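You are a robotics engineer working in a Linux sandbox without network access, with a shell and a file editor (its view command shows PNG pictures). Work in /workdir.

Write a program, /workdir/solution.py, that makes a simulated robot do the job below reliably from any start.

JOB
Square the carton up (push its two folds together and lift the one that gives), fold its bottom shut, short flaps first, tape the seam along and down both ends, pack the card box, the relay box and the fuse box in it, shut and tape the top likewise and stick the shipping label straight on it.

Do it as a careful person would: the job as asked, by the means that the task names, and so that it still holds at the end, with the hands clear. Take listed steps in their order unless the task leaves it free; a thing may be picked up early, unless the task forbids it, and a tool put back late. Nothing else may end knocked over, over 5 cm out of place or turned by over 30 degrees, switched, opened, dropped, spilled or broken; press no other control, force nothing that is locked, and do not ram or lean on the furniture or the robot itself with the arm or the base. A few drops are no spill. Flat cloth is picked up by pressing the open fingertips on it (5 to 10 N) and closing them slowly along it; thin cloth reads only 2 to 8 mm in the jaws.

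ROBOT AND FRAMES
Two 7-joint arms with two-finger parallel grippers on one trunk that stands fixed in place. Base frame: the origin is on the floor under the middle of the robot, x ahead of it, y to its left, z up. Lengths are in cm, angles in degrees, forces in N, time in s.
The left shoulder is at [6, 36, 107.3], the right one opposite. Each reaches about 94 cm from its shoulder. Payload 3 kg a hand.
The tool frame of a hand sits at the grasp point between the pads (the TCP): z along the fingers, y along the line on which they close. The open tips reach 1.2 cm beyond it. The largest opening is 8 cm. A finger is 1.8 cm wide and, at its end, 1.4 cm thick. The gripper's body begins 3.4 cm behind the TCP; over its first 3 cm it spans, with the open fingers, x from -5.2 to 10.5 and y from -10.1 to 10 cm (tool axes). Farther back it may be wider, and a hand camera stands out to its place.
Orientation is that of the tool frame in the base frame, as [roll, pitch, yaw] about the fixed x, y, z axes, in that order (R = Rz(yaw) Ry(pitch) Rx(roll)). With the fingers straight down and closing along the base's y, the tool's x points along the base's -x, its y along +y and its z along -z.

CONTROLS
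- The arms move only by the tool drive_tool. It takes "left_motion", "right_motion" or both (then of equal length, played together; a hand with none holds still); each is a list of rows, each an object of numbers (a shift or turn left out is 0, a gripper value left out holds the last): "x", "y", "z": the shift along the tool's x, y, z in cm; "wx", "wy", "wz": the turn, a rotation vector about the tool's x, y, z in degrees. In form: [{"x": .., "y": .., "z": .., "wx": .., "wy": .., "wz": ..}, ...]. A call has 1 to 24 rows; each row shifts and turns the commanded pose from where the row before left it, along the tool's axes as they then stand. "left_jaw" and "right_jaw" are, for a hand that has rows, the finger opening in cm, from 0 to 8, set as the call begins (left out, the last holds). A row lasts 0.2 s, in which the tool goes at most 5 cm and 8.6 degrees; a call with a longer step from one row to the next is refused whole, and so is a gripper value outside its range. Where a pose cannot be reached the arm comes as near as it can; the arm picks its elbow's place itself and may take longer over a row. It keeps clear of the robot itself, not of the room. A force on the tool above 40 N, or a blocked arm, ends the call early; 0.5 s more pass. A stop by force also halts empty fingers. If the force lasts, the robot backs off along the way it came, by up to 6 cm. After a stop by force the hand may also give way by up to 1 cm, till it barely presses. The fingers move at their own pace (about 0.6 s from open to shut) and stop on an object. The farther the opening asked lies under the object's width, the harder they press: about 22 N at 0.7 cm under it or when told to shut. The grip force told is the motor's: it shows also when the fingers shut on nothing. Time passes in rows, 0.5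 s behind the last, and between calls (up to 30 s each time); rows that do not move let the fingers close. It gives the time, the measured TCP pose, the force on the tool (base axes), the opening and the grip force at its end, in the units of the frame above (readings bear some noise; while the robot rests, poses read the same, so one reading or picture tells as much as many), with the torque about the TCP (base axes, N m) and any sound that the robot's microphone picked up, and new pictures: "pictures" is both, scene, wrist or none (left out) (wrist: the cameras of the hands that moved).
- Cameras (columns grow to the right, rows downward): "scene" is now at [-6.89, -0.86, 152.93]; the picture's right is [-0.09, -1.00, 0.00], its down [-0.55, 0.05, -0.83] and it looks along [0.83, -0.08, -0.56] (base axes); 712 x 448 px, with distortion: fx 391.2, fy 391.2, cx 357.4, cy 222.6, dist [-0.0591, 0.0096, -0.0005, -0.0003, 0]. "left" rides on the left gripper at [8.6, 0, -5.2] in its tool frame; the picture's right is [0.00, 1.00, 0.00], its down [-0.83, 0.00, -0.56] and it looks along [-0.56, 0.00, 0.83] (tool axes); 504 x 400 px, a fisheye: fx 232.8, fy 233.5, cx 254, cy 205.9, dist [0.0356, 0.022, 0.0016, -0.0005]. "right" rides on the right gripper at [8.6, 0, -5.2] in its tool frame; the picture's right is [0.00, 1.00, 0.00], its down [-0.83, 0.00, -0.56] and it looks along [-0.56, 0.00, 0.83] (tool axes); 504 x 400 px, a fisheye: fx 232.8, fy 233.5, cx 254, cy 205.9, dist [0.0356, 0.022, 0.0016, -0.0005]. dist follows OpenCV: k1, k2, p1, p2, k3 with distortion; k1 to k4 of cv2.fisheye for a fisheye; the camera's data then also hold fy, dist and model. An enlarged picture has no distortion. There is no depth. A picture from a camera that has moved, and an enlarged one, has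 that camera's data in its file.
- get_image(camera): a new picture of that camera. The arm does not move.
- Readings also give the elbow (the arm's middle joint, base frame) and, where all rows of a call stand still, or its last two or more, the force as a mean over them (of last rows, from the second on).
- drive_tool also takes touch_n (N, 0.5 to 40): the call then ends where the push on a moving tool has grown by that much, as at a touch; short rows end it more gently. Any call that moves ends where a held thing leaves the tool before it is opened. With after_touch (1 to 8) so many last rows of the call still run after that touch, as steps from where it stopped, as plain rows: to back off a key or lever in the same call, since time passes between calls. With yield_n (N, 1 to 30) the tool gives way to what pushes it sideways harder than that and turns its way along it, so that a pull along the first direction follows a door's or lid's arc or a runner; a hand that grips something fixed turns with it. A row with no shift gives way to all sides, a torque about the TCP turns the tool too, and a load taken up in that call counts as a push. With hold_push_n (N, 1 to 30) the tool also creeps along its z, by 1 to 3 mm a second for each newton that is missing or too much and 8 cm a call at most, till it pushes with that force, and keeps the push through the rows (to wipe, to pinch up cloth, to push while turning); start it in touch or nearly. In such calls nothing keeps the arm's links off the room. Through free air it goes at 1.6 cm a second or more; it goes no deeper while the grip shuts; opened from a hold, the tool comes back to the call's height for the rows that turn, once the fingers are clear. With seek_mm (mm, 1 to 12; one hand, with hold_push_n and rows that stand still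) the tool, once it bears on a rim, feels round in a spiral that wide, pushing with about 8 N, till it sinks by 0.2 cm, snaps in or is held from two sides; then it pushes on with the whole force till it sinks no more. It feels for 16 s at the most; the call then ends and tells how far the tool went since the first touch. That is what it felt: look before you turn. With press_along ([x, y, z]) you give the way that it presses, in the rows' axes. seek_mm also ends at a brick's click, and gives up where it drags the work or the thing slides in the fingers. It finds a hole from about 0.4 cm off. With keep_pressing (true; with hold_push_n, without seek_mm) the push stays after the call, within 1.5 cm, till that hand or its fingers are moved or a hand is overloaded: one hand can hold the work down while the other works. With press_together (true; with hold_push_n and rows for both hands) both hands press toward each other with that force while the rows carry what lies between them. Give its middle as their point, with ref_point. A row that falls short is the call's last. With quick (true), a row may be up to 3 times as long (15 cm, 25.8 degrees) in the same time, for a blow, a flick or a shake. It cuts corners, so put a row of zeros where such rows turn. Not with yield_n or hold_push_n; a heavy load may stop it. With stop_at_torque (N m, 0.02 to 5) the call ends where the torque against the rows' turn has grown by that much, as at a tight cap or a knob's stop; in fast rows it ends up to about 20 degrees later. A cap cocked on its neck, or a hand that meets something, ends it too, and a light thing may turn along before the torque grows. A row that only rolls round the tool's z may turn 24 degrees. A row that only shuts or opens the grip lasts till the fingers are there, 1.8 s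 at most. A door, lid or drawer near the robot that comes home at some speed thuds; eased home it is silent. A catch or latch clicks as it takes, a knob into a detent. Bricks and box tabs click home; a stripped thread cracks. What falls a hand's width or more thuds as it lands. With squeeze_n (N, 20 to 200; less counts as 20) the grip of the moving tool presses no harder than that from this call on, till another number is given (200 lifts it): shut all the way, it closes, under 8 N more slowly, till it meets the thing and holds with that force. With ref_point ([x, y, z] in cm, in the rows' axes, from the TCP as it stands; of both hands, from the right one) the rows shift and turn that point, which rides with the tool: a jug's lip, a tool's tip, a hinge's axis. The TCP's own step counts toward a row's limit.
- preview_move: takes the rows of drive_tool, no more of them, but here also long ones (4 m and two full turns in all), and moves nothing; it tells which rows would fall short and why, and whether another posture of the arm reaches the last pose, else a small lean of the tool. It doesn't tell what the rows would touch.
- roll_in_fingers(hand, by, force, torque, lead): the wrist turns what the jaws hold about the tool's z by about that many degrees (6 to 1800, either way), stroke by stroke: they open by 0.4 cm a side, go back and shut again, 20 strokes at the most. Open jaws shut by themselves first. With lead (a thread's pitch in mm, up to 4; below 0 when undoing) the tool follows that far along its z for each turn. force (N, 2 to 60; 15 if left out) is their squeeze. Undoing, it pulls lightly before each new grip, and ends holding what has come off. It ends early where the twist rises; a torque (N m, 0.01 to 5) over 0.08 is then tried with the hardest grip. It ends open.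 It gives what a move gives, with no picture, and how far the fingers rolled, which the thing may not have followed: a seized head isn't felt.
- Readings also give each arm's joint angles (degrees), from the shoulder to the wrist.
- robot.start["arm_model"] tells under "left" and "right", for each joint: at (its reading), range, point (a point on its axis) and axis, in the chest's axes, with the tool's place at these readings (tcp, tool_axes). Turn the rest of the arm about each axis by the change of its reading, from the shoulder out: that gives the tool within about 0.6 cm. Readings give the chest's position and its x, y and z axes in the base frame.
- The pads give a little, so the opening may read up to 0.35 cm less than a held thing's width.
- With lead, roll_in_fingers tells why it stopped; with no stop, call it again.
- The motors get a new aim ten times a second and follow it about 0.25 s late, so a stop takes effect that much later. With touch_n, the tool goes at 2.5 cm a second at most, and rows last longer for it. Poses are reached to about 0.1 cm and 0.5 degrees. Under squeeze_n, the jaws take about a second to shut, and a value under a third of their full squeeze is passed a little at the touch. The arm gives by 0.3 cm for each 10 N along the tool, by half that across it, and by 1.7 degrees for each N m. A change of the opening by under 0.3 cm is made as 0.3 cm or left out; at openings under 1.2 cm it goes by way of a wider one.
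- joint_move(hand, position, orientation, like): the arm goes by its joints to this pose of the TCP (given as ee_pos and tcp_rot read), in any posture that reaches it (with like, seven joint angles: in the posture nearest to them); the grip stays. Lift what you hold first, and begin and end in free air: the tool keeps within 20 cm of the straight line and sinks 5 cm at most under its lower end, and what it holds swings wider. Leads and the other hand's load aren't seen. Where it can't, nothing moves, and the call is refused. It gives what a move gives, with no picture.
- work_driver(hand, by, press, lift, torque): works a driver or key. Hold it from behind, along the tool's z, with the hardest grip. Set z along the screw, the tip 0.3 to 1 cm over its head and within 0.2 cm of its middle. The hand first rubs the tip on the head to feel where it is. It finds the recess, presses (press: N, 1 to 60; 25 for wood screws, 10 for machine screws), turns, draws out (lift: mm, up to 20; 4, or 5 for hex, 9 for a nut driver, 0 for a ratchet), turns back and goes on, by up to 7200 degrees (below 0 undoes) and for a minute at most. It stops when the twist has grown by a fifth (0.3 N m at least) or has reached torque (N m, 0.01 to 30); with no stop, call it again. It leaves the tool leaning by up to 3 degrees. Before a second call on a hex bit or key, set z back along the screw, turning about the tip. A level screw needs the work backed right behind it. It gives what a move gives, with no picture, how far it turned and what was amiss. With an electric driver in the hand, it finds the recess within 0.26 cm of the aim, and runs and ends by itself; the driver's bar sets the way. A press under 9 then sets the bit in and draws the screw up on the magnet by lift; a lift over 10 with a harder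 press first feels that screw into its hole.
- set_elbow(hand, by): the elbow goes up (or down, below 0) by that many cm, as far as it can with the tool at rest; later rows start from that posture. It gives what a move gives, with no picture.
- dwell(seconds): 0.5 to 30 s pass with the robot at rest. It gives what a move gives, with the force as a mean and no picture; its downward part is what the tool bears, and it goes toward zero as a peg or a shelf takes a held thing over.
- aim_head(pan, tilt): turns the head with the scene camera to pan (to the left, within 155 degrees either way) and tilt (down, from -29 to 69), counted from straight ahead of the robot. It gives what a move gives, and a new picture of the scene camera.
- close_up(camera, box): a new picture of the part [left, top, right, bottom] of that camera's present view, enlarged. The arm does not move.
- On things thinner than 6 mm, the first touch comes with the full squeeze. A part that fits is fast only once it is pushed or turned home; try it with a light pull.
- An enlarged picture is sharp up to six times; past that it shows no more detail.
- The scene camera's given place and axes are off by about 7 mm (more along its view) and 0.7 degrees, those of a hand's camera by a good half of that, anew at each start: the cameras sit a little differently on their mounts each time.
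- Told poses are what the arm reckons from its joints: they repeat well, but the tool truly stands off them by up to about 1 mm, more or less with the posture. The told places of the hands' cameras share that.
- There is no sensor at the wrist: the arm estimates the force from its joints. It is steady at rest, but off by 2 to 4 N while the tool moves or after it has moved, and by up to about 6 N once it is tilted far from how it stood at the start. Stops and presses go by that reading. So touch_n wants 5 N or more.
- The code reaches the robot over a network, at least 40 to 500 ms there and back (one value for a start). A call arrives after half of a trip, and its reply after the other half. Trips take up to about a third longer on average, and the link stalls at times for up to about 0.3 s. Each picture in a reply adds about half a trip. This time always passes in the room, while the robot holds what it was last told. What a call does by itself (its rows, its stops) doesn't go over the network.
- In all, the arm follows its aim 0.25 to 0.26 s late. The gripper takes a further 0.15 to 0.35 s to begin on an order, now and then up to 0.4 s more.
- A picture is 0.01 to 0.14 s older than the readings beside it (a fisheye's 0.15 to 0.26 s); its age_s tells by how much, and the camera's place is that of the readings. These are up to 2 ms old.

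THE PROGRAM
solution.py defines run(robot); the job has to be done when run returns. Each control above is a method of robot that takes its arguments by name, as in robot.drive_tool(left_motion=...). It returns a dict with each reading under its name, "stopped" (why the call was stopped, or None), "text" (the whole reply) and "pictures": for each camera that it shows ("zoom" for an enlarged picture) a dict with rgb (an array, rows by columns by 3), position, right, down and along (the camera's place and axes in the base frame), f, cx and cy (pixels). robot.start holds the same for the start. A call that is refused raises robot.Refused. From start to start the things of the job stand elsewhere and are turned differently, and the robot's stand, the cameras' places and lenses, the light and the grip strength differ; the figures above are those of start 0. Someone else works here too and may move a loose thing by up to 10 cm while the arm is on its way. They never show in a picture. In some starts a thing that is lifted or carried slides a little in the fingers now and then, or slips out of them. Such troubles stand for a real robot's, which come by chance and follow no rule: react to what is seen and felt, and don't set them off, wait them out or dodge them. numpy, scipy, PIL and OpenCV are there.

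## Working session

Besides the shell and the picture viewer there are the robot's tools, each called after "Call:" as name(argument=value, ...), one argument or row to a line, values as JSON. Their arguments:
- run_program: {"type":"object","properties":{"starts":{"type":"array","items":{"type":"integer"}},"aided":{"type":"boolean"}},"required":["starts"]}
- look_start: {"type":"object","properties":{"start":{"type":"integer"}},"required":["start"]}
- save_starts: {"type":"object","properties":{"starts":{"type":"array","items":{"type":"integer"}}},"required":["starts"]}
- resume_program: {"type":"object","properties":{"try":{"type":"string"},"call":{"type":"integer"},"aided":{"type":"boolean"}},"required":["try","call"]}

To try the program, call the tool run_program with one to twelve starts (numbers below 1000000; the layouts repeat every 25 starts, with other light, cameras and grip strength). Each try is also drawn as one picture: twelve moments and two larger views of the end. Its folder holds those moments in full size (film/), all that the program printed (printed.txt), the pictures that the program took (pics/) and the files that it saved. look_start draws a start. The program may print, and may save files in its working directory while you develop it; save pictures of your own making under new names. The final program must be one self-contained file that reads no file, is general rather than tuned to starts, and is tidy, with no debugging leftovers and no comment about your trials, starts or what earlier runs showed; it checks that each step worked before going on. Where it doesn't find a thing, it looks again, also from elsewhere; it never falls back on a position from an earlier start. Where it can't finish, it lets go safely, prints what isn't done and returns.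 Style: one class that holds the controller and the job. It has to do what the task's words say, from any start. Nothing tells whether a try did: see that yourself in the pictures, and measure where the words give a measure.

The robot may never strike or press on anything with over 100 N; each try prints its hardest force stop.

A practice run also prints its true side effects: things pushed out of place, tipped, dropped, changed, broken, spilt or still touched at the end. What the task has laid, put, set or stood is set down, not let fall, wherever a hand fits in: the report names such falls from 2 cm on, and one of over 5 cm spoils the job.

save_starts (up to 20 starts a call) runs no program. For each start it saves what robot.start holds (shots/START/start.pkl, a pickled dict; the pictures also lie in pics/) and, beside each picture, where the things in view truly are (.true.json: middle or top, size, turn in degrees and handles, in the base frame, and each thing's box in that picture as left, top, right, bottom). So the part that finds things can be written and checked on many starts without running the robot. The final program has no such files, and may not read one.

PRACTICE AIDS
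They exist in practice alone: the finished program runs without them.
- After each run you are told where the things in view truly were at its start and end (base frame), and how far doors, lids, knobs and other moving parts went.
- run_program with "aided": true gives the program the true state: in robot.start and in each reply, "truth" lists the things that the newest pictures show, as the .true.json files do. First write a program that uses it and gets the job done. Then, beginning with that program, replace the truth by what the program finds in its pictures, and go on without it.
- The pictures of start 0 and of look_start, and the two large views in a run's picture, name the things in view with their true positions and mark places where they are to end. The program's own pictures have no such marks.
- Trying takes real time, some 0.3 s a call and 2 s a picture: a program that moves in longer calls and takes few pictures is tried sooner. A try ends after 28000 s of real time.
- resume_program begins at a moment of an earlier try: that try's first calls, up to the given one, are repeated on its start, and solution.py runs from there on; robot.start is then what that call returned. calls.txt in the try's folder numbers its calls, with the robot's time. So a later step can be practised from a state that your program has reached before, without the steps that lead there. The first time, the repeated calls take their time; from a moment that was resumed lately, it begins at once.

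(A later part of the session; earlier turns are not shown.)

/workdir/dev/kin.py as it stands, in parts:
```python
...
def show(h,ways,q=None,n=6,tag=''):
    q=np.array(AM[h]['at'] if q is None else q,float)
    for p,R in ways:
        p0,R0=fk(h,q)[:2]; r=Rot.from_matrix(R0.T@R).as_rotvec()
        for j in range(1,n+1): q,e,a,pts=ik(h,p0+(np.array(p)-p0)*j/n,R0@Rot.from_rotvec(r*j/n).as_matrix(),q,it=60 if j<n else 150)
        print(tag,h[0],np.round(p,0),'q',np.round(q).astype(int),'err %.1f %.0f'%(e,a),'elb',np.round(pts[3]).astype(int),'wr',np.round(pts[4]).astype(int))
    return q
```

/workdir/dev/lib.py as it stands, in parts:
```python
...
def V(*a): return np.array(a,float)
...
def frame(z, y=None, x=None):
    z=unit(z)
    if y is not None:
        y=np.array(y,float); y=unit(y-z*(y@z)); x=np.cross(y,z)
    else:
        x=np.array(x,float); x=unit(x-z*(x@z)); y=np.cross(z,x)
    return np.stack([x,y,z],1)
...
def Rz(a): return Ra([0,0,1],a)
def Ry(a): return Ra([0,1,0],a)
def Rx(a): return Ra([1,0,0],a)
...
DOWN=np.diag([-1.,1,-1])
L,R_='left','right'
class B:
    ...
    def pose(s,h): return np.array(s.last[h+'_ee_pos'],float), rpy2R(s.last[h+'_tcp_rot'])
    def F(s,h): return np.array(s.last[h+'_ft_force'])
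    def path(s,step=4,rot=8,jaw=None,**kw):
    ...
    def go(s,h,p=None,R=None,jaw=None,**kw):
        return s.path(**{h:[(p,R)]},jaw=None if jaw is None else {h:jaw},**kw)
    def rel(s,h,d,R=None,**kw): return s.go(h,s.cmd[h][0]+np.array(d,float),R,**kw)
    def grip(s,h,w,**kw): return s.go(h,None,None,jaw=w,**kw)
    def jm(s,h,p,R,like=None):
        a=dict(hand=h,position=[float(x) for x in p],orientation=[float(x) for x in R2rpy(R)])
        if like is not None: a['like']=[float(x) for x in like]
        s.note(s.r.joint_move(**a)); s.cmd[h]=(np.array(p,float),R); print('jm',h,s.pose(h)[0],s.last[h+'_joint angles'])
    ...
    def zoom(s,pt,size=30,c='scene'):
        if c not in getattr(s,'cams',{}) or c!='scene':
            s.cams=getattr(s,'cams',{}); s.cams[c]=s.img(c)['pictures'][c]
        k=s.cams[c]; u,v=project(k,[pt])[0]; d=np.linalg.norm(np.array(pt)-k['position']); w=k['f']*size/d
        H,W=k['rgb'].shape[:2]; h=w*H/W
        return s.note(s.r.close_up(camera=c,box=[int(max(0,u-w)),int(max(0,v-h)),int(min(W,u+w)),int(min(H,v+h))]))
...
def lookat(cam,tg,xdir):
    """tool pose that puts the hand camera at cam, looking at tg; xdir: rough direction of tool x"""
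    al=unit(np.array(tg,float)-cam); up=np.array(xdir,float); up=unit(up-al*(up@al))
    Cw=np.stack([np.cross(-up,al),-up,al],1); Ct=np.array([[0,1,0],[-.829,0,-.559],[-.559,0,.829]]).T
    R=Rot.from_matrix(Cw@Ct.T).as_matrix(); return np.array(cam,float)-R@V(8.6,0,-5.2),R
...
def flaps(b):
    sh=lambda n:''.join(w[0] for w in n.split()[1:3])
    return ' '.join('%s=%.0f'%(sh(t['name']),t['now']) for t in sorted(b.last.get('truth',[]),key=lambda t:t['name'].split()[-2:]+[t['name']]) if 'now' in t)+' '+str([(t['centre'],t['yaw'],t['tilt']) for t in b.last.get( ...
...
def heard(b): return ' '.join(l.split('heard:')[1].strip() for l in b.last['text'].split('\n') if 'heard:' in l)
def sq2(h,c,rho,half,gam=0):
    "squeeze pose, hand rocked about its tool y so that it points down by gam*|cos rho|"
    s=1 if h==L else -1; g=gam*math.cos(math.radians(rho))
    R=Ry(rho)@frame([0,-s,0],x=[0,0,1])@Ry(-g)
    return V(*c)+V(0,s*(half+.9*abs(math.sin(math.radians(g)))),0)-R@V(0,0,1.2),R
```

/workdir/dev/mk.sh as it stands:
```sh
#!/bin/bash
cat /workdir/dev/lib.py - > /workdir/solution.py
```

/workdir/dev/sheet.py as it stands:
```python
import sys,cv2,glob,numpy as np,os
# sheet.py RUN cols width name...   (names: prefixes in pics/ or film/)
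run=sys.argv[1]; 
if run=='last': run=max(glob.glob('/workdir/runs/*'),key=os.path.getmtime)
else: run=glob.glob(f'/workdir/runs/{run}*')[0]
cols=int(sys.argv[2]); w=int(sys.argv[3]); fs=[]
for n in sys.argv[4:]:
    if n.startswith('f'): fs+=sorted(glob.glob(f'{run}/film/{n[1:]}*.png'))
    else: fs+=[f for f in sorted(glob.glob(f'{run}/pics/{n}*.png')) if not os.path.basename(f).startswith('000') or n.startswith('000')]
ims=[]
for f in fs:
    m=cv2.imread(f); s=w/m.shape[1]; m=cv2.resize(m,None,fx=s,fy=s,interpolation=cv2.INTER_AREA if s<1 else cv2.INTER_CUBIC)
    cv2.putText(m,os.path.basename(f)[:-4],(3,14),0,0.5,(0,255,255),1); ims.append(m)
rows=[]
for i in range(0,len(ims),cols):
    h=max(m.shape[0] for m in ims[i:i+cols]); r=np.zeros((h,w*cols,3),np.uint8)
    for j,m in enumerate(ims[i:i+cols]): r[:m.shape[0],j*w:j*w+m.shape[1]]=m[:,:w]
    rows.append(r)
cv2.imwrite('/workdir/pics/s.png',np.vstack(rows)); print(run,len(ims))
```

```bash
cd /workdir
dev/mk.sh <<'E'
def run(robot):
    b=B(robot); b.v=False
    c=V(66.4,-14.1,86.0); U=V(0,0,1)
    b.cmd={h:sq2(h,c+U,-180,8.25,25) for h in (L,R_)}
    both=lambda c,rho,half:dict(left=[sq2(L,c,rho,half,8)],right=[sq2(R_,c,rho,half,8)])
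    b.path(left=[(b.cmd[L][0]+V(0,2.5,0),None)],right=[(b.cmd[R_][0]-V(0,2.5,0),None)],step=1)
    b.path(**both(c,-180,11)); b.path(**both(c,-180,8),step=.6); print(b.F(L),b.F(R_))
    b.path(**both(c+9*U,-180,8),step=2,pictures='scene'); print(b.F(L),b.F(R_),flaps(b))
    c2=V(68,-14.1,96)
    w=[both(c2,r,8) for r in range(-174,1,6)]
    b.path(left=[a[L][0] for a in w[:15]],right=[a[R_][0] for a in w[:15]],pictures='scene'); print(b.F(L),b.F(R_),flaps(b))
    b.path(left=[a[L][0] for a in w[15:]],right=[a[R_][0] for a in w[15:]],pictures='scene'); print(b.F(L),b.F(R_),flaps(b))
    b.path(**both(V(67,-14.1,82.5),0,8),step=2)
    for z in (81.5,81.2,80.9,80.6): b.path(**both(V(67,-14.1,z),0,8),step=.4); print(z,b.F(L),b.F(R_))
    b.path(**both(V(67,-14.1,z),0,12),step=1); b.path(**both(V(66,-14.1,102),0,18),pictures='scene'); print(flaps(b))
    pv={}
    for t in b.last['truth']:
        if 'top' in t['name']: print(t['name'],t['pivot'],t['axis'])
    C=V(*b.T['carton inside']['top']); print(b.T['carton inside'],robot._n)
    def P(h,y,z,t=0):
        s=1 if h==L else -1; R=Rx(-s*t)@Rz(-s*90)@DOWN
        return V(C[0],C[1]+s*y,z)-R@V(0,0,1.15),R
    def f(*w):
        b.path(left=[P(L,*a) for a in w],right=[P(R_,*a) for a in w],step=2,pictures='scene',jaw={L:4,R_:4}); print(w[-1],b.F(L),b.F(R_),b.pose(L)[0]-b.cmd[L][0],flaps(b))
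    f((14,102,25)); f((6.5,96,15)); f((6.5,90.5,15)); f((10,90.5,10)); f((13,89,10)); f((14.5,86,10)); f((14.5,84.3,10)); f((14.5,96,10))
E
```

```text
(no output)
```

Call:
resume_program(
  try="035_start10",
  call=197,
  aided=true,
)

```text
start 10: the program ran to its end; ended at 522 s after 21 calls; force stops 0; side effects: none; picture: runs/038_start10/film.png
truly, at the start (base frame, cm): carton middle [73.8, -13.5, 74.2], turned -90.0 degrees; card box middle [68.3, 5.0, 75.8], turned 4.0 degrees; carton inside top [69.3, -13.5, 82.8], turned -90.0 degrees; relay box middle [65.6, 23.7, 75.4], turned 89.0 degrees; fuse box middle [79.4, 20.5, 75.6], turned 2.0 degrees; shipping label middle [86.8, 11.0, 81.5], turned -90.0 degrees; carton back bottom flap middle [64.4, -30.5, 75.2], turned to 0.0 degrees (shut 90.0, open 0.0); carton right bottom flap middle [64.8, -34.0, 74.5], turned to -0.0 degrees (shut 90.0, open 0.0); carton back wall middle [73.8, -30.5, 75.2], turned to 178.0 degrees (shut 90.0, open 0.0); carton front bottom flap middle [64.4, -13.5, 74.2], turned to 0.0 degrees (shut 90.0, open 0.0); carton left bottom flap middle [64.8, -10.0, 74.9], turned to 0.0 degrees (shut 90.0, open 0.0); carton left wall middle [73.8, -10.0, 74.9], turned to 2.0 degrees (shut 90.0, open 0.0); carton back top flap middle [83.2, -30.5, 75.2], turned to 0.0 degrees (shut 90.0, open 0.0); carton front top flap middle [83.2, -13.5, 74.2], turned to 0.0 degrees (shut 90.0, open 0.0); carton left top flap middle [82.8, -10.0, 74.9], turned to 0.0 degrees (shut 90.0, open 0.0); red tape gun middle [75.7, -55.6, 76.9], turned 10.0 degrees
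truly, at the end (base frame, cm): carton middle [66.8, -5.4, 79.2], turned 0.0 degrees; card box middle [68.0, 35.0, 75.8], turned 4.0 degrees; relay box middle [65.6, 23.7, 75.4], turned 89.0 degrees; fuse box middle [79.4, 20.5, 75.6], turned 2.0 degrees; shipping label middle [86.8, 11.2, 81.5], turned -91.0 degrees; carton front top flap middle [66.8, -2.3, 87.3], turned to -46.1 degrees (shut 90.0, open 0.0); carton back top flap middle [67.5, -25.9, 87.3], turned to -45.8 degrees (shut 90.0, open 0.0); carton back wall middle [67.5, -22.8, 79.2], turned to 92.3 degrees (shut 90.0, open 0.0); carton left top flap middle [55.0, -14.1, 88.2], turned to -0.0 degrees (shut 90.0, open 0.0); carton right top flap middle [79.3, -14.1, 88.2], turned to 0.0 degrees (shut 90.0, open 0.0); carton front bottom flap middle [66.8, -9.7, 74.2], turned to 90.3 degrees (shut 90.0, open 0.0); carton left wall middle [55.0, -14.1, 79.2], turned to 87.7 degrees (shut 90.0, open 0.0); carton right wall middle [79.3, -14.1, 79.2], turned to 87.7 degrees (shut 90.0, open 0.0); carton left bottom flap middle [59.3, -14.0, 74.8], turned to 93.4 degrees (shut 90.0, open 0.0); carton right bottom flap middle [75.0, -14.2, 74.6], turned to 90.8 degrees (shut 90.0, open 0.0); label feeder middle [89.4, 11.1, 77.7], turned -91.0 degrees
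truly, parts that move: carton back bottom flap turns from 90 (shut) to 0 (open) degrees: 0 at the start, 0 to 90.2 on the way, 90.2 at the end; carton right bottom flap turns from 90 (shut) to 0 (open) degrees: -0 at the start, -0 to 92.2 on the way, 90.8 at the end; carton back wall turns from 90 (shut) to 0 (open) degrees: 178 at the start, 92.3 to 178 on the way, 92.3 at the end; carton front bottom flap turns from 90 (shut) to 0 (open) degrees: 0 at the start, 0 to 90.4 on the way, 90.3 at the end; carton left bottom flap turns from 90 (shut) to 0 (open) degrees: 0 at the start, 0 to 96.5 on the way, 93.4 at the end; carton left wall turns from 90 (shut) to 0 (open) degrees: 2 at the start, 2 to 87.7 on the way, 87.7 at the end; carton back top flap turns from 90 (shut) to 0 (open) degrees: 0 at the start, -91.1 to 1.5 on the way, -45.8 at the end; carton front top flap turns from 90 (shut) to 0 (open) degrees: 0 at the start, -91.8 to 1.5 on the way, -46.1 at the end
[ 0.  15.5  2.5] [  2.1 -13.3   1.2]
[ 2.  12.2 -1.4] [  3.1 -13.1  -1.6] bw=92 bb=90 fb=90 rb=92 rw=88 bt=2 ft=1 lt=0 rt=0 [([66.7, -5.5, 96.5], 180.0, 90)]
[ 2.8 11.7  1.5] [  2.5 -11.8  -0.4] bw=92 bb=90 fb=90 lb=96 lw=88 rw=88 bt=2 ft=1 lt=0 rt=0 [([69.8, -5.5, 95.6], 112.0, 90)]
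[ 3.8 12.4  1.6] [  1.2 -11.9  -0.8] bw=92 fb=90 lw=88 rw=88 bt=2 ft=1 lt=0 rt=0 [([67.8, -5.5, 94.1], 0.0, 89)]
81.5 [ 2.6 13.3  0.6] [  0.1 -12.4   0.2]
81.2 [ 3.5 13.   1. ] [  0.8 -11.9   0.6]
80.9 [ 4.1 13.3  5.1] [  0.1 -12.9   0.5]
80.6 [ 1.7 14.4 11.6] [  1.  -13.4   8.5]
bw=92 fb=90 rb=91 lw=88 rw=88 bt=2 ft=1 lt=0 rt=0 [([66.8, -5.5, 79.2], 0.0, 90)]
carton front top flap [66.8, -5.5, 84.3] [1.0, 0.0, 0.0]
carton back top flap [67.5, -22.8, 84.3] [-1.0, 0.0, 0.0]
carton left top flap [55.0, -14.2, 83.9] [-0.04, 1.0, 0.0]
carton right top flap [79.3, -14.1, 83.9] [0.04, -1.0, 0.0]
{'name': 'carton inside', 'top': [66.8, -14.1, 74.8], 'size': [22.8, 15.8], 'yaw': 0.0} 14
(14, 102, 25) [ 1.4  2.  -2. ] [ 0.8  1.  -1.4] [-0.16  0.02 -0.02] bw=92 fb=90 rb=91 lw=88 rw=88 bt=2 ft=1 lt=0 rt=0 [([66.8, -5.5, 79.2], 0.0, 90)]
(6.5, 96, 15) [-0.5  2.  -1. ] [ 0.5  0.1 -0.3] [-0.22  0.    0.02] bw=92 fb=90 rb=91 lw=88 rw=88 bt=2 ft=1 lt=0 rt=0 [([66.8, -5.5, 79.2], 0.0, 90)]
(6.5, 90.5, 15) [ 1.1  0.9 -0.3] [1.  0.1 1. ] [-0.15  0.01 -0.  ] bw=92 fb=90 rb=91 lw=88 rw=88 bt=2 ft=1 lt=0 rt=0 [([66.8, -5.5, 79.2], 0.0, 90)]
(10, 90.5, 10) [ 0.3 -6.8  1.4] [0.8 6.9 2.3] [-0.25 -0.25  0.17] bw=92 fb=90 rb=91 lw=88 rw=88 bt=-19 ft=-19 lt=-0 rt=0 [([66.8, -5.4, 79.2], 0.0, 90)]
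(13, 89, 10) [ 1.6 -4.6  2.8] [0.7 5.4 4. ] [-0.16 -0.09  0.23] bw=92 fb=90 rb=91 lw=88 rw=88 bt=-48 ft=-48 lt=-0 rt=0 [([66.8, -5.4, 79.2], 0.0, 90)]
(14.5, 86, 10) [ 1.  -2.7  3.9] [0.8 4.2 3.6] [-0.16 -0.13  0.21] bw=92 fb=90 rb=91 lw=88 rw=88 bt=-77 ft=-77 lt=-0 rt=0 [([66.8, -5.4, 79.2], 0.0, 90)]
(14.5, 84.3, 10) [-1.7  1.5  3.7] [ 0.  -0.8  4. ] [-0.14  0.06  0.2 ] bw=92 fb=90 rb=91 lw=88 rw=88 bt=-91 ft=-92 lt=-0 rt=0 [([66.8, -5.4, 79.2], 0.0, 90)]
(14.5, 96, 10) [ 1.   1.7 -1.7] [ 0.7 -0.2 -2.5] [-0.19 -0.01 -0.01] bw=92 fb=90 rb=91 lw=88 rw=88 bt=-46 ft=-46 lt=-0 rt=0 [([66.8, -5.4, 79.2], 0.0, 90)]
```

```bash
cd /workdir
tail -1 runs/038_start10/calls.txt
dev/mk.sh <<'E'
def run(robot):
    b=B(robot); b.v=False; C=V(67.15,-14.15,0); U=V(0,0,1)
    b.path(left=[(V(66,5,106),None),(V(62,15,104),DOWN)],right=[(V(66,-36,106),None),(V(55,-45,105),DOWN)],jaw={L:8})
    RP=Rz(90)@DOWN@Ry(16)
    def box(n): return [(t['centre'],t['yaw'],t['tilt']) for t in b.last['truth'] if t['name']==n]
    def pack(n,c,yaw,w,h,dx,roll,floor):
        R=Rz(yaw)@DOWN@Ry(16); g=V(c[0],c[1],74+h-.7)
        b.go(L,g+12*U,R,jaw=8); b.go(L,g,step=2); b.grip(L,w-1); b.rel(L,[0,0,0]); f=b.F(L); b.rel(L,[0,0,22]); print(n,b.last['left_grip_width'],b.last['left_finger_force'],b.F(L)-f)
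        R=Ry(-roll)@RP; t=math.radians(abs(roll)); z=floor+(h-.7)*math.cos(t)+w/2*math.sin(t)
        b.go(L,C+V(dx,0,100),R,pictures='both'); print(box(n),b.last['left_joint angles'])
        b.go(L,C+V(dx,0,z+2),step=2,touch_n=8); print(b.F(L),b.pose(L)[0])
        for d in (.6,.2): b.go(L,C+V(dx,0,z+d),step=.5); print(d,b.F(L))
        b.grip(L,w+1,pictures='wrist'); b.rel(L,[0,0,4.5],step=1.5,pictures='both'); print(box(n),flaps(b)[-34:])
    pack('card box',(68,35),4,5.4,3.6,2.8,20,74.7)
    b.go(L,C+V(-1,0,82),RP,jaw=0); b.go(L,C+V(-1,0,77.3),step=1.5); print(b.F(L)); b.grip(L,8); b.go(L,C+V(.9,0,77.3),step=.7); print(b.F(L))
    b.go(L,C+V(0,0,77.3)); b.go(L,C+V(0,0,100),pictures='both'); print(box('card box'),flaps(b)[-34:])
    pack('relay box',(65.6,23.7),89,4.8,2.8,0,0,74.4); b.go(L,C+V(0,0,100))
    pack('fuse box',(79.4,20.5),182,4.2,3.2,0,0,77.2); b.go(L,C+V(0,0,100),pictures='both')
E
```

```text
218 521.9 s drive_tool
```

Call:
resume_program(
  try="038_start10",
  call=218,
  aided=true,
)

```text
start 10: the program ran to its end; ended at 624 s after 42 calls; force stops 0; side effects: card box was let fall 5 cm into its place; picture: runs/039_start10/film.png
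truly, at the start (base frame, cm): carton middle [73.8, -13.5, 74.2], turned -90.0 degrees; card box middle [68.3, 5.0, 75.8], turned 4.0 degrees; carton inside top [69.3, -13.5, 82.8], turned -90.0 degrees; relay box middle [65.6, 23.7, 75.4], turned 89.0 degrees; fuse box middle [79.4, 20.5, 75.6], turned 2.0 degrees; shipping label middle [86.8, 11.0, 81.5], turned -90.0 degrees; carton back bottom flap middle [64.4, -30.5, 75.2], turned to 0.0 degrees (shut 90.0, open 0.0); carton right bottom flap middle [64.8, -34.0, 74.5], turned to -0.0 degrees (shut 90.0, open 0.0); carton back wall middle [73.8, -30.5, 75.2], turned to 178.0 degrees (shut 90.0, open 0.0); carton front bottom flap middle [64.4, -13.5, 74.2], turned to 0.0 degrees (shut 90.0, open 0.0); carton left bottom flap middle [64.8, -10.0, 74.9], turned to 0.0 degrees (shut 90.0, open 0.0); carton left wall middle [73.8, -10.0, 74.9], turned to 2.0 degrees (shut 90.0, open 0.0); carton back top flap middle [83.2, -30.5, 75.2], turned to 0.0 degrees (shut 90.0, open 0.0); carton front top flap middle [83.2, -13.5, 74.2], turned to 0.0 degrees (shut 90.0, open 0.0); carton left top flap middle [82.8, -10.0, 74.9], turned to 0.0 degrees (shut 90.0, open 0.0); red tape gun middle [75.7, -55.6, 76.9], turned 10.0 degrees
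truly, at the end (base frame, cm): carton middle [67.1, -5.3, 79.2], turned 0.0 degrees; card box middle [76.6, -13.7, 76.5], turned 92.0 degrees; carton inside top [67.0, -14.0, 74.8], turned 0.0 degrees; relay box middle [67.0, -14.2, 75.8], turned 90.0 degrees; fuse box middle [78.7, 22.1, 75.6], turned -5.0 degrees; shipping label middle [86.8, 11.2, 81.5], turned -91.0 degrees; carton left top flap middle [55.1, -13.9, 88.2], turned to -0.9 degrees (shut 90.0, open 0.0); carton right top flap middle [79.6, -14.1, 88.2], turned to -1.4 degrees (shut 90.0, open 0.0); carton back top flap middle [67.6, -25.8, 87.3], turned to -45.6 degrees (shut 90.0, open 0.0); carton front top flap middle [67.1, -2.2, 87.3], turned to -46.1 degrees (shut 90.0, open 0.0); carton back wall middle [67.6, -22.7, 79.2], turned to 92.3 degrees (shut 90.0, open 0.0); carton left wall middle [55.1, -13.9, 79.2], turned to 87.7 degrees (shut 90.0, open 0.0); carton right wall middle [79.5, -14.1, 79.2], turned to 87.7 degrees (shut 90.0, open 0.0); carton back bottom flap middle [67.6, -18.3, 74.2], turned to 90.1 degrees (shut 90.0, open 0.0); carton front bottom flap middle [67.0, -9.6, 74.2], turned to 90.2 degrees (shut 90.0, open 0.0); carton left bottom flap middle [59.5, -13.8, 74.8], turned to 92.5 degrees (shut 90.0, open 0.0)
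truly, parts that move: carton back bottom flap turns from 90 (shut) to 0 (open) degrees: 0 at the start, 0 to 90.2 on the way, 90.1 at the end; carton right bottom flap turns from 90 (shut) to 0 (open) degrees: -0 at the start, -0 to 92.2 on the way, 89.9 at the end; carton back wall turns from 90 (shut) to 0 (open) degrees: 178 at the start, 92.3 to 178 on the way, 92.3 at the end; carton front bottom flap turns from 90 (shut) to 0 (open) degrees: 0 at the start, 0 to 90.4 on the way, 90.2 at the end; carton left bottom flap turns from 90 (shut) to 0 (open) degrees: 0 at the start, 0 to 93.2 on the way, 92.5 at the end; carton left wall turns from 90 (shut) to 0 (open) degrees: 2 at the start, 2 to 87.7 on the way, 87.7 at the end; carton back top flap turns from 90 (shut) to 0 (open) degrees: 0 at the start, -91.1 to 1.5 on the way, -45.6 at the end; carton front top flap turns from 90 (shut) to 0 (open) degrees: 0 at the start, -91.8 to 1.5 on the way, -46.1 at the end
card box 5.32 27.9 [ 0.5 -0.3 -3.2]
[([70.5, -13.9, 98.7], 90.0, 20)] [48.4, 41.5, -14.0, 77.7, 15.4, 37.1, 116.7]
STOP stopped in row 10 (left hand): the arm was blocked (hand on something outside); the commanded pose is now the measured one
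   > the left wrist leant on something, up to 53 N
[ 1.6  0.9 -1.6] [ 70.76 -13.98  82.14]
STOP stopped in row 4 (left hand): the arm was blocked (hand on something outside); the commanded pose is now the measured one
   > the left wrist leant on something, up to 45 N
0.6 [ 0.5  1.3 -2.5]
STOP stopped in row 4 (left hand): the arm was blocked (hand on something outside); the commanded pose is now the measured one
   > the left wrist leant on something, up to 45 N
0.2 [ 0.6  0.6 -2.2]
   > the left wrist leant on something, up to 11 N
   > the left wrist leant on something, up to 11 N
[([72.3, -13.6, 76.5], 90.0, 0)] -1 [([66.8, -5.4, 79.2], 0.0, 90)]
[ 1.7  0.6 -0.1]
[-1.4 -1.4  1.2]
[([76.6, -13.7, 76.5], 92.0, 0)] -1 [([67.1, -5.3, 79.2], 0.0, 90)]
relay box 4.7 27.9 [-1.1 -0.7 -2.2]
[([67.1, -14.2, 99.2], 90.0, 0)] [45.3, 45.9, -13.4, 64.1, 25.2, 63.5, 116.6]
[ 0.4  0.  -1.2] [ 67.04 -14.29  78.33]
0.6 [ 1.3 -0.1 -0.2]
0.2 [-0.6 -0.4 -0.3]
   > the left forearm leant on something, up to 6 N
   > the left forearm leant on something, up to 5 N
[([67.0, -14.2, 75.8], 90.0, 0)] -1 [([67.1, -5.3, 79.2], 0.0, 90)]
   > left hand out of reach, approached as far as the arm can: row 5 (row 5: joint 7 at its end (1 is at the shoulder); short by 1.8 cm and 4.0 degrees)
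fuse box 3.16 0.1 [ -5.5   0.5 -35.2]
[([78.7, 22.1, 75.6], -5.0, 0)] [71.3, 68.6, -75.1, 60.5, 79.7, 84.7, 103.1]
[0.6 1.1 0.6] [ 67.22 -14.22  81.68]
0.6 [ 0.8 -0.5  0. ]
0.2 [0.6 0.8 1.9]
[([78.7, 22.1, 75.6], -5.0, 0)] -1 [([67.1, -5.3, 79.2], 0.0, 90)]
```

```bash
cd /workdir
tail -1 runs/039_start10/calls.txt
dev/mk.sh <<'E'
def run(robot):
    b=B(robot); b.v=False; C=V(67.3,-14.0,0); U=V(0,0,1)
    RR={L:Rz(-90)@DOWN,R_:Rz(90)@DOWN}; sg={L:-1,R_:1}
    b.go(L,V(60,5,108)); b.jm(L,V(52,0,108),RR[L],like=[0,10,0,115,0,55,-60])
    def fk(h,out,z): return C+V(sg[h]*(12.2+out),0,83.9+z+1.15),RR[h]
    def f(*w,**kw):
        b.path(left=[fk(L,*a) for a in w],right=[fk(R_,*a) for a in w],pictures='scene',**kw); print(w[-1],b.F(L),b.F(R_),b.pose(R_)[0]-b.cmd[R_][0],flaps(b)[-70:])
    b.go(R_,V(74,-28,104),RR[R_]); f((2.2,12),jaw={L:0,R_:0}); f((2.2,6.3),step=1.5); f((2.2,6.3),jaw={L:8,R_:8}); f((2,3.5),(2,-2.5),step=1); f((2,9),step=2)
    def P(h,y,z,t,dx=0):
        s=1 if h==L else -1; R=Rx(-s*t)@Rz(-s*90)@DOWN
        return V(C[0]+dx,C[1]+s*y,z)-R@V(0,0,1.15),R
    def arc(h,th,r,t,dx=0):
        a=math.radians(th); k=.9*abs(math.cos(math.radians(th+t)))+.2
        return P(h,8.65-r*math.sin(a)+k*math.cos(a),84.3+r*math.cos(a)+k*math.sin(a),t,dx)
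    b.path(left=[(V(50,0,102),None),P(L,22,98,40,-5),P(L,18,88,60,-5)],jaw={L:6})
    b.path(right=[(V(76,-16,98),None),P(R_,1.5,92,15)]); b.go(R_,*P(R_,1.5,83.3,15),step=1,pictures='both'); print(b.F(R_),flaps(b)[-70:])
    for ths in (((-55,7),(-40,7),(-20,7)),((0,6.7),),((15,6.3),),((30,6),),((45,5.5),(60,5)),((75,5),)):
        b.path(left=[arc(L,th,r,60 if th<40 else 55,-5) for th,r in ths],step=1,pictures='scene'); print(ths[-1],b.F(L),b.F(R_),b.pose(L)[0]-b.cmd[L][0],flaps(b)[-70:])
    b.path(right=[P(R_,2.5,90,15),P(R_,6,98,20),P(R_,22,98,35),P(R_,18,88,50)],step=2,pictures='scene',jaw={R_:8}); print(b.F(L),flaps(b)[-70:])
    b.go(L,*arc(L,90,5,50,-5),step=1,pictures='scene'); print(b.F(L),flaps(b)[-70:])
    for ths in (((-55,7),(-40,7),(-20,7),(0,6.7),(15,6.3)),((30,6),(45,5.5),(60,5)),((75,5),(90,5))):
        b.path(right=[arc(R_,th,r,50,2) for th,r in ths],step=1,pictures='scene'); print(ths[-1],b.F(L),b.F(R_),b.pose(R_)[0]-b.cmd[R_][0],flaps(b)[-70:])
    b.path(left=[arc(L,t,5,50,-5) for t in (70,50,30)],right=[arc(R_,t,5,50,2) for t in (70,50,30)],step=1.5,pictures='scene'); print(flaps(b)[-70:])
E
```

```text
260 624.1 s drive_tool
```

Call:
resume_program(
  try="039_start10",
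  call=260,
  aided=true,
)

```text
start 10: the program ran to its end; ended at 680 s after 23 calls; force stops 0; side effects: card box was let fall 5 cm into its place; picture: runs/040_start10/film.png
truly, at the start (base frame, cm): carton middle [73.8, -13.5, 74.2], turned -90.0 degrees; card box middle [68.3, 5.0, 75.8], turned 4.0 degrees; carton inside top [69.3, -13.5, 82.8], turned -90.0 degrees; relay box middle [65.6, 23.7, 75.4], turned 89.0 degrees; fuse box middle [79.4, 20.5, 75.6], turned 2.0 degrees; shipping label middle [86.8, 11.0, 81.5], turned -90.0 degrees; carton back bottom flap middle [64.4, -30.5, 75.2], turned to 0.0 degrees (shut 90.0, open 0.0); carton right bottom flap middle [64.8, -34.0, 74.5], turned to -0.0 degrees (shut 90.0, open 0.0); carton back wall middle [73.8, -30.5, 75.2], turned to 178.0 degrees (shut 90.0, open 0.0); carton front bottom flap middle [64.4, -13.5, 74.2], turned to 0.0 degrees (shut 90.0, open 0.0); carton left bottom flap middle [64.8, -10.0, 74.9], turned to 0.0 degrees (shut 90.0, open 0.0); carton left wall middle [73.8, -10.0, 74.9], turned to 2.0 degrees (shut 90.0, open 0.0); carton back top flap middle [83.2, -30.5, 75.2], turned to 0.0 degrees (shut 90.0, open 0.0); carton front top flap middle [83.2, -13.5, 74.2], turned to 0.0 degrees (shut 90.0, open 0.0); carton left top flap middle [82.8, -10.0, 74.9], turned to 0.0 degrees (shut 90.0, open 0.0); red tape gun middle [75.7, -55.6, 76.9], turned 10.0 degrees
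truly, at the end (base frame, cm): carton middle [66.2, -5.3, 79.2], turned 0.0 degrees; card box middle [75.8, -13.7, 76.5], turned 92.0 degrees; carton inside top [66.2, -14.0, 74.8], turned 0.0 degrees; relay box middle [66.2, -14.3, 75.8], turned 90.0 degrees; fuse box middle [78.7, 22.1, 75.6], turned -5.0 degrees; shipping label middle [86.8, 11.2, 81.5], turned -91.0 degrees; carton back top flap middle [66.9, -19.9, 87.6], turned to 39.7 degrees (shut 90.0, open 0.0); carton front top flap middle [66.2, -8.5, 87.3], turned to 46.6 degrees (shut 90.0, open 0.0); carton left top flap middle [58.7, -13.9, 84.0], turned to 88.8 degrees (shut 90.0, open 0.0); carton right top flap middle [74.4, -14.2, 84.0], turned to 88.7 degrees (shut 90.0, open 0.0); carton back wall middle [66.9, -22.7, 79.2], turned to 92.3 degrees (shut 90.0, open 0.0); carton left wall middle [54.4, -14.0, 79.2], turned to 87.7 degrees (shut 90.0, open 0.0); carton right wall middle [78.7, -14.0, 79.2], turned to 87.7 degrees (shut 90.0, open 0.0); carton back bottom flap middle [66.9, -18.4, 74.2], turned to 90.1 degrees (shut 90.0, open 0.0); carton front bottom flap middle [66.2, -9.7, 74.2], turned to 90.1 degrees (shut 90.0, open 0.0); carton left bottom flap middle [58.7, -13.9, 74.7], turned to 92.3 degrees (shut 90.0, open 0.0)
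truly, parts that move: carton back bottom flap turns from 90 (shut) to 0 (open) degrees: 0 at the start, 0 to 90.1 on the way, 90.1 at the end; carton right bottom flap turns from 90 (shut) to 0 (open) degrees: -0 at the start, -0 to 90.8 on the way, 89.8 at the end; carton back wall turns from 90 (shut) to 0 (open) degrees: 178 at the start, 92.3 to 178 on the way, 92.3 at the end; carton front bottom flap turns from 90 (shut) to 0 (open) degrees: 0 at the start, 0 to 90.3 on the way, 90.1 at the end; carton left bottom flap turns from 90 (shut) to 0 (open) degrees: 0 at the start, 0 to 92.5 on the way, 92.3 at the end; carton left wall turns from 90 (shut) to 0 (open) degrees: 2 at the start, 2 to 87.7 on the way, 87.7 at the end; carton back top flap turns from 90 (shut) to 0 (open) degrees: 0 at the start, -54.3 to 85.4 on the way, 39.7 at the end; carton front top flap turns from 90 (shut) to 0 (open) degrees: 0 at the start, -46.1 to 85.3 on the way, 46.6 at the end
jm left [ 52.02  -0.01 108.  ] [19.5, 6.2, 19.3, 109.8, -2.4, 64.3, -50.3]
(2.2, 12) [ 0.1  0.3 -0.5] [ 0.1 -0.3  0.1] [-0.03  0.06 -0.04]  lw=88 rw=88 bt=-46 ft=-46 lt=-1 rt=-1 [([67.1, -5.3, 79.2], 0.0, 90)]
(2.2, 6.3) [ 1.3  0.3 -0.1] [ 1.1  0.7 -0.1] [-0.01  0.   -0.01]  lw=88 rw=88 bt=-46 ft=-46 lt=-1 rt=-1 [([67.1, -5.3, 79.2], 0.0, 90)]
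(2.2, 6.3) [-3.   1.2 -1.8] [ 5.4 -0.1 -2.1] [ 0.1  -0.02 -0.07]  lw=88 rw=88 bt=-46 ft=-46 lt=32 rt=22 [([66.2, -5.3, 79.3], 0.0, 90)]
(2, -2.5) [-0.6  0.7  5.7] [-2.3 -0.6 24.8] [-0.02  0.06  1.48] rb=90 lw=88 rw=88 ft=-46 lt=126 rt=134 [([66.2, -5.3, 79.2], 0.0, 90)]
(2, 9) [ 2.3 -0.1 -0.7] [ 1.5  0.4 -0.7] [-0.06  0.08 -0.04]  lw=88 rw=88 bt=-46 ft=-46 lt=65 rt=70 [([66.2, -5.3, 79.2], 0.0, 90)]
[1.5 0.7 6. ]  rb=90 rw=88 bt=-54 ft=-46 lt=96 rt=97 [([66.2, -5.3, 79.2], 0.0, 90)]
(-20, 7) [2.5 2.5 0.3] [2.2 1.1 5. ] [-0.08  0.16  0.13]  rb=90 rw=88 bt=-54 ft=-21 lt=96 rt=97 [([66.2, -5.3, 79.2], 0.0, 90)]
(0, 6.7) [ 1.8  3.9 -0.7] [2.1 1.4 5.1] [-0.06  0.17  0.17] 2 rb=90 rw=88 bt=-54 ft=-1 lt=96 rt=97 [([66.2, -5.3, 79.2], 0.0, 90)]
(15, 6.3) [3.  4.6 0.5] [1.2 1.  5.9] [-0.1   0.18  0.18] 2 rb=90 rw=88 bt=-54 ft=14 lt=96 rt=97 [([66.2, -5.3, 79.2], 0.0, 90)]
(30, 6) [2.1 3.7 3.3] [1.5 1.5 5.6] [-0.03  0.19  0.2 ] 2 rb=90 rw=88 bt=-54 ft=28 lt=96 rt=97 [([66.2, -5.3, 79.2], 0.0, 90)]
(60, 5) [ 2.1 -1.1  8.6] [2.5 1.4 4.8] [-0.04  0.02  0.51] 2 rb=90 rw=88 bt=-54 ft=55 lt=96 rt=97 [([66.2, -5.3, 79.2], 0.0, 90)]
(75, 5) [ 2.7 -0.6 10.4] [2.3 1.3 4.7] [-0.04  0.06  0.46] 0 lw=88 rw=88 bt=-54 ft=69 lt=96 rt=97 [([66.2, -5.3, 79.2], 0.0, 90)]
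[ 1.7 -1.1  6.3] 2 rb=90 lw=88 bt=-46 ft=70 lt=89 rt=88 [([66.2, -5.3, 79.2], 0.0, 90)]
[ 2.3 -0.3  7.8] 2 rb=90 lw=88 bt=-46 ft=84 lt=90 rt=89 [([66.2, -5.3, 79.2], 0.0, 90)]
(15, 6.3) [ 3.1 -1.2  7.5] [ 1.8 -0.6  0.6] [-0.04 -0.03  0.02] 92 lw=88 rw=88 bt=15 ft=85 lt=90 rt=89 [([66.2, -5.3, 79.2], 0.0, 90)]
(60, 5) [ 3.3 -0.9  7.2] [2.9 1.1 8.3] [0.03 0.21 0.34] 92 lw=88 rw=88 bt=57 ft=85 lt=90 rt=89 [([66.2, -5.3, 79.2], 0.0, 90)]
(90, 5) [ 3.5 -1.   7. ] [0.1 0.4 7.5] [0.01 0.07 0.28] 92 lw=88 rw=88 bt=85 ft=85 lt=90 rt=90 [([66.2, -5.3, 79.2], 0.0, 90)]
92 lw=88 rw=88 bt=40 ft=47 lt=89 rt=89 [([66.2, -5.3, 79.2], 0.0, 90)]
```

```bash
cd /workdir
tail -1 runs/040_start10/calls.txt
dev/mk.sh <<'E'
def run(robot):
    b=B(robot); b.v=False
    b.path(left=[(V(60,2,100),None),(V(60,12,102),DOWN)],right=[(V(66,-32,102),None),(V(60,-42,104),DOWN)])
    T=V(86.8,11.2,81.5)
    b.go(L,*lookat(V(68,12,104),T,V(-1,0,0)),pictures='wrist'); b.zoom(T,9,L); print(b.T['shipping label'],b.T['label feeder'])
    b.jm(L,*lookat(V(74,30,93),T,V(0,0,1)),like=[0,30,20,100,70,60,50]); b.zoom(T+V(0,0,-3),10,L)
    b.jm(L,V(55,20,100),Rz(180)@DOWN@Ry(30),like=[0,10,0,115,0,70,-155])
    b.go(L,*lookat(V(66,11,93),T,V(0,0,1))); b.zoom(T+V(0,0,-3),10,L)
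E
```

```text
283 679.3 s drive_tool
```

Call:
resume_program(
  try="040_start10",
  call=283,
  aided=true,
)

```text
start 10: the program ran to its end; ended at 701 s after 11 calls; force stops 0; side effects: card box was let fall 5 cm into its place; picture: runs/041_start10/film.png
truly, at the start (base frame, cm): carton middle [73.8, -13.5, 74.2], turned -90.0 degrees; card box middle [68.3, 5.0, 75.8], turned 4.0 degrees; carton inside top [69.3, -13.5, 82.8], turned -90.0 degrees; relay box middle [65.6, 23.7, 75.4], turned 89.0 degrees; fuse box middle [79.4, 20.5, 75.6], turned 2.0 degrees; shipping label middle [86.8, 11.0, 81.5], turned -90.0 degrees; carton back bottom flap middle [64.4, -30.5, 75.2], turned to 0.0 degrees (shut 90.0, open 0.0); carton right bottom flap middle [64.8, -34.0, 74.5], turned to -0.0 degrees (shut 90.0, open 0.0); carton back wall middle [73.8, -30.5, 75.2], turned to 178.0 degrees (shut 90.0, open 0.0); carton front bottom flap middle [64.4, -13.5, 74.2], turned to 0.0 degrees (shut 90.0, open 0.0); carton left bottom flap middle [64.8, -10.0, 74.9], turned to 0.0 degrees (shut 90.0, open 0.0); carton left wall middle [73.8, -10.0, 74.9], turned to 2.0 degrees (shut 90.0, open 0.0); carton back top flap middle [83.2, -30.5, 75.2], turned to 0.0 degrees (shut 90.0, open 0.0); carton front top flap middle [83.2, -13.5, 74.2], turned to 0.0 degrees (shut 90.0, open 0.0); carton left top flap middle [82.8, -10.0, 74.9], turned to 0.0 degrees (shut 90.0, open 0.0); red tape gun middle [75.7, -55.6, 76.9], turned 10.0 degrees
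truly, at the end (base frame, cm): carton middle [66.4, -5.4, 79.2], turned 0.0 degrees; card box middle [75.9, -13.8, 76.5], turned 92.0 degrees; fuse box middle [78.7, 22.1, 75.6], turned -5.0 degrees; shipping label middle [86.8, 11.2, 81.5], turned -91.0 degrees; label feeder middle [89.4, 11.1, 77.7], turned -91.0 degrees; carton front top flap middle [66.4, -8.5, 87.3], turned to 46.9 degrees (shut 90.0, open 0.0); carton right top flap middle [74.5, -14.3, 84.0], turned to 88.7 degrees (shut 90.0, open 0.0); carton right wall middle [78.8, -14.2, 79.2], turned to 87.7 degrees (shut 90.0, open 0.0); carton left top flap middle [58.8, -13.8, 84.0], turned to 88.8 degrees (shut 90.0, open 0.0); carton back top flap middle [66.9, -19.9, 87.6], turned to 41.1 degrees (shut 90.0, open 0.0); carton left wall middle [54.5, -14.0, 79.2], turned to 87.7 degrees (shut 90.0, open 0.0); carton back wall middle [66.9, -22.7, 79.2], turned to 92.3 degrees (shut 90.0, open 0.0); red tape gun middle [75.7, -55.6, 76.9], turned 10.0 degrees
truly, parts that move: carton back bottom flap turns from 90 (shut) to 0 (open) degrees: 0 at the start, 0 to 90.1 on the way, 90.1 at the end; carton right bottom flap turns from 90 (shut) to 0 (open) degrees: -0 at the start, -0 to 89.9 on the way, 89.8 at the end; carton back wall turns from 90 (shut) to 0 (open) degrees: 178 at the start, 92.3 to 178 on the way, 92.3 at the end; carton front bottom flap turns from 90 (shut) to 0 (open) degrees: 0 at the start, 0 to 90.2 on the way, 90.1 at the end; carton left bottom flap turns from 90 (shut) to 0 (open) degrees: 0 at the start, 0 to 92.5 on the way, 92.3 at the end; carton left wall turns from 90 (shut) to 0 (open) degrees: 2 at the start, 2 to 87.7 on the way, 87.7 at the end; carton back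 top flap turns from 90 (shut) to 0 (open) degrees: 0 at the start, -54.5 to 86.7 on the way, 41.1 at the end; carton front top flap turns from 90 (shut) to 0 (open) degrees: 0 at the start, -46.1 to 85.5 on the way, 46.9 at the end
{'name': 'shipping label', 'centre': [86.8, 11.2, 81.5], 'size': [7.6, 11.4, 0.0], 'yaw': -91.0, 'tilt': 0, 'foot_top_z': [81.4, 81.6]} {'name': 'label feeder', 'centre': [89.4, 11.1, 77.7], 'size': [12.0, 11.8, 7.5], 'yaw': -91.0, 'tilt': 0, 'foot_top_z': [74.0, 81.5]}
jm left [77.58 24.83 85.09] [-26.7, 57.7, 26.6, 95.7, 103.6, 67.0, 21.0]
jm left [55.04 19.99 99.97] [33.6, -7.1, -18.7, 147.1, -42.8, 13.7, -126.3]
```

```bash
cd /workdir; python3 dev/sheet.py 041 3 520 '*zoom'; python3 - <<'E'
import cv2
a=cv2.imread('/workdir/pics/s.png'); print(a.shape)
E
ls runs/041_start10/pics | grep png
```

```text
/workdir/runs/041_start10 3
(520, 1560, 3)
348_scene.png
350_left.png
351_left.png
352_zoom.png
354_left.png
355_zoom.png
358_left.png
359_zoom.png
```

View /workdir/pics/s.png

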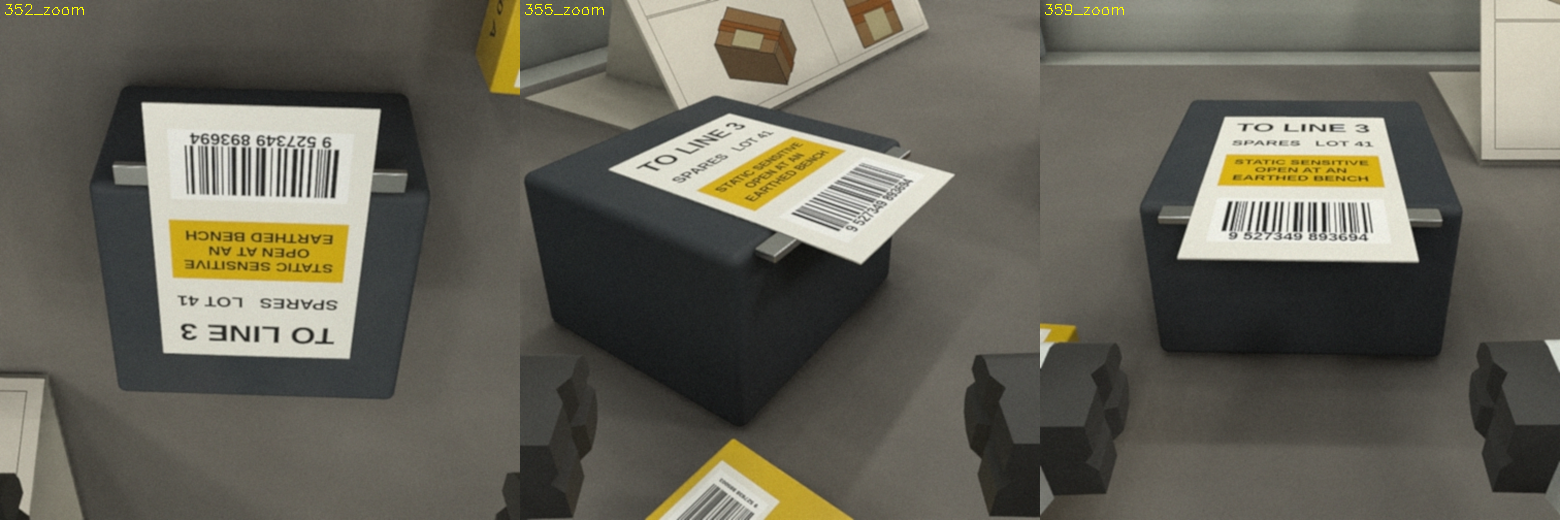

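```bash
cd /workdir; cat >> dev/lib.py <<'E'
def pinch(az,t,side=1):
    "hand pointing along azimuth az, pitched down t, jaws closing up/down; side=+1 camera to the left of the pointing direction"
    return Rz(az)@Ry(t)@frame([1,0,0],x=[0,side,0])
E
cat > /tmp/k.py <<'E'
import sys; sys.path.insert(0,'/workdir/dev')
from kin import *
for side in (1,-1):
    show(L,[(V(70,20,100),DOWN),(V(76,22,92),pinch(-60,30,side)),(V(81.3,14.6,81.5),pinch(-60,30,side)),(V(88,0,81.5),pinch(-50,30,side)),(V(61,-6,86),pinch(-60,10,side))])
E
python3 /tmp/k.py; tail -1 runs/041_start10/calls.txt
```

```text
 l [ 70.  20. 100.] q [14 23  0 98  0 59 14] err 0.0 0 elb [ 25  31 133] wr [ 61  22 121]
 l [76. 22. 92.] q [ -56   74   70  110  -26   11 -150] err 0.0 0 elb [ 30  57 113] wr [59 36 99]
 l [81. 15. 82.] q [ -35   84   62   89  -12    9 -165] err 0.0 0 elb [ 36  48 107] wr [64 27 90]
 l [88.  0. 82.] q [   4   87   47   47   16    9 -165] err 0.0 0 elb [ 37  28 103] wr [69  9 90]
 l [61. -6. 86.] q [ -26   92   64  116  -31  -33 -154] err 0.4 1 elb [ 37  43 102] wr [44  8 86]
 l [ 70.  20. 100.] q [14 23  0 98  0 59 14] err 0.0 0 elb [ 25  31 133] wr [ 61  22 121]
 l [76. 22. 92.] q [-19  36  28 104  79  34 -36] err 0.0 0 elb [ 31  40 128] wr [ 62  32 107]
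 l [81. 15. 82.] q [ -8  58  26  83  78  28 -37] err 0.0 0 elb [ 37  36 118] wr [68 24 96]
 l [88.  0. 82.] q [20 81  9 40 73 20 -5] err 0.0 0 elb [ 36  23 104] wr [70  8 92]
 l [61. -6. 86.] q [ -17   56   52  110  136   33 -103] err 0.0 0 elb [ 36  38 121] wr [53 11 98]
294 700.5 s close_up
```

```bash
cd /workdir; dev/mk.sh <<'E'
def run(robot):
    b=B(robot); b.v=False
    def lab(s): print(s,[(t['centre'],t['yaw'],t['tilt'],t['foot_top_z']) for t in b.last.get('truth',[]) if t['name']=='shipping label'],b.F(L),b.last['left_grip_width'],b.last['left_finger_force'],heard(b))
    R=pinch(-60,30,-1); g=V(81.3,14.6,81.6); a=V(.5,-.866,0)
    b.go(L,V(55,20,102)); b.jm(L,g-6*a+V(0,0,10),R,like=[-19,36,28,104,79,34,-36]); b.go(L,g-5*a,jaw=3,step=2,pictures='both'); lab('pre')
    b.go(L,g,step=1,pictures='both'); lab('in')
    b.grip(L,0); b.rel(L,[0,0,0],pictures='both'); lab('shut'); b.zoom(g+V(4,-3,0),12)
    b.rel(L,[0,0,8],step=1,pictures='both'); lab('up'); b.zoom(g+V(4,-3,6),12)
    b.go(L,V(72,10,92),pinch(-60,5,-1),pictures='both'); lab('level'); b.zoom(V(76,7,92),12); print(robot._n)
    b.go(L,V(81.3,14.6,84),pinch(-60,20,-1),step=2,pictures='both'); lab('back')
    b.grip(L,2,pictures='both'); lab('open'); b.zoom(g+V(4,-3,0),12)
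    b.rel(L,-4*a,step=.7,pictures='both'); lab('out'); b.zoom(g+V(4,-3,0),12)
E
```

```text
(no output)
```

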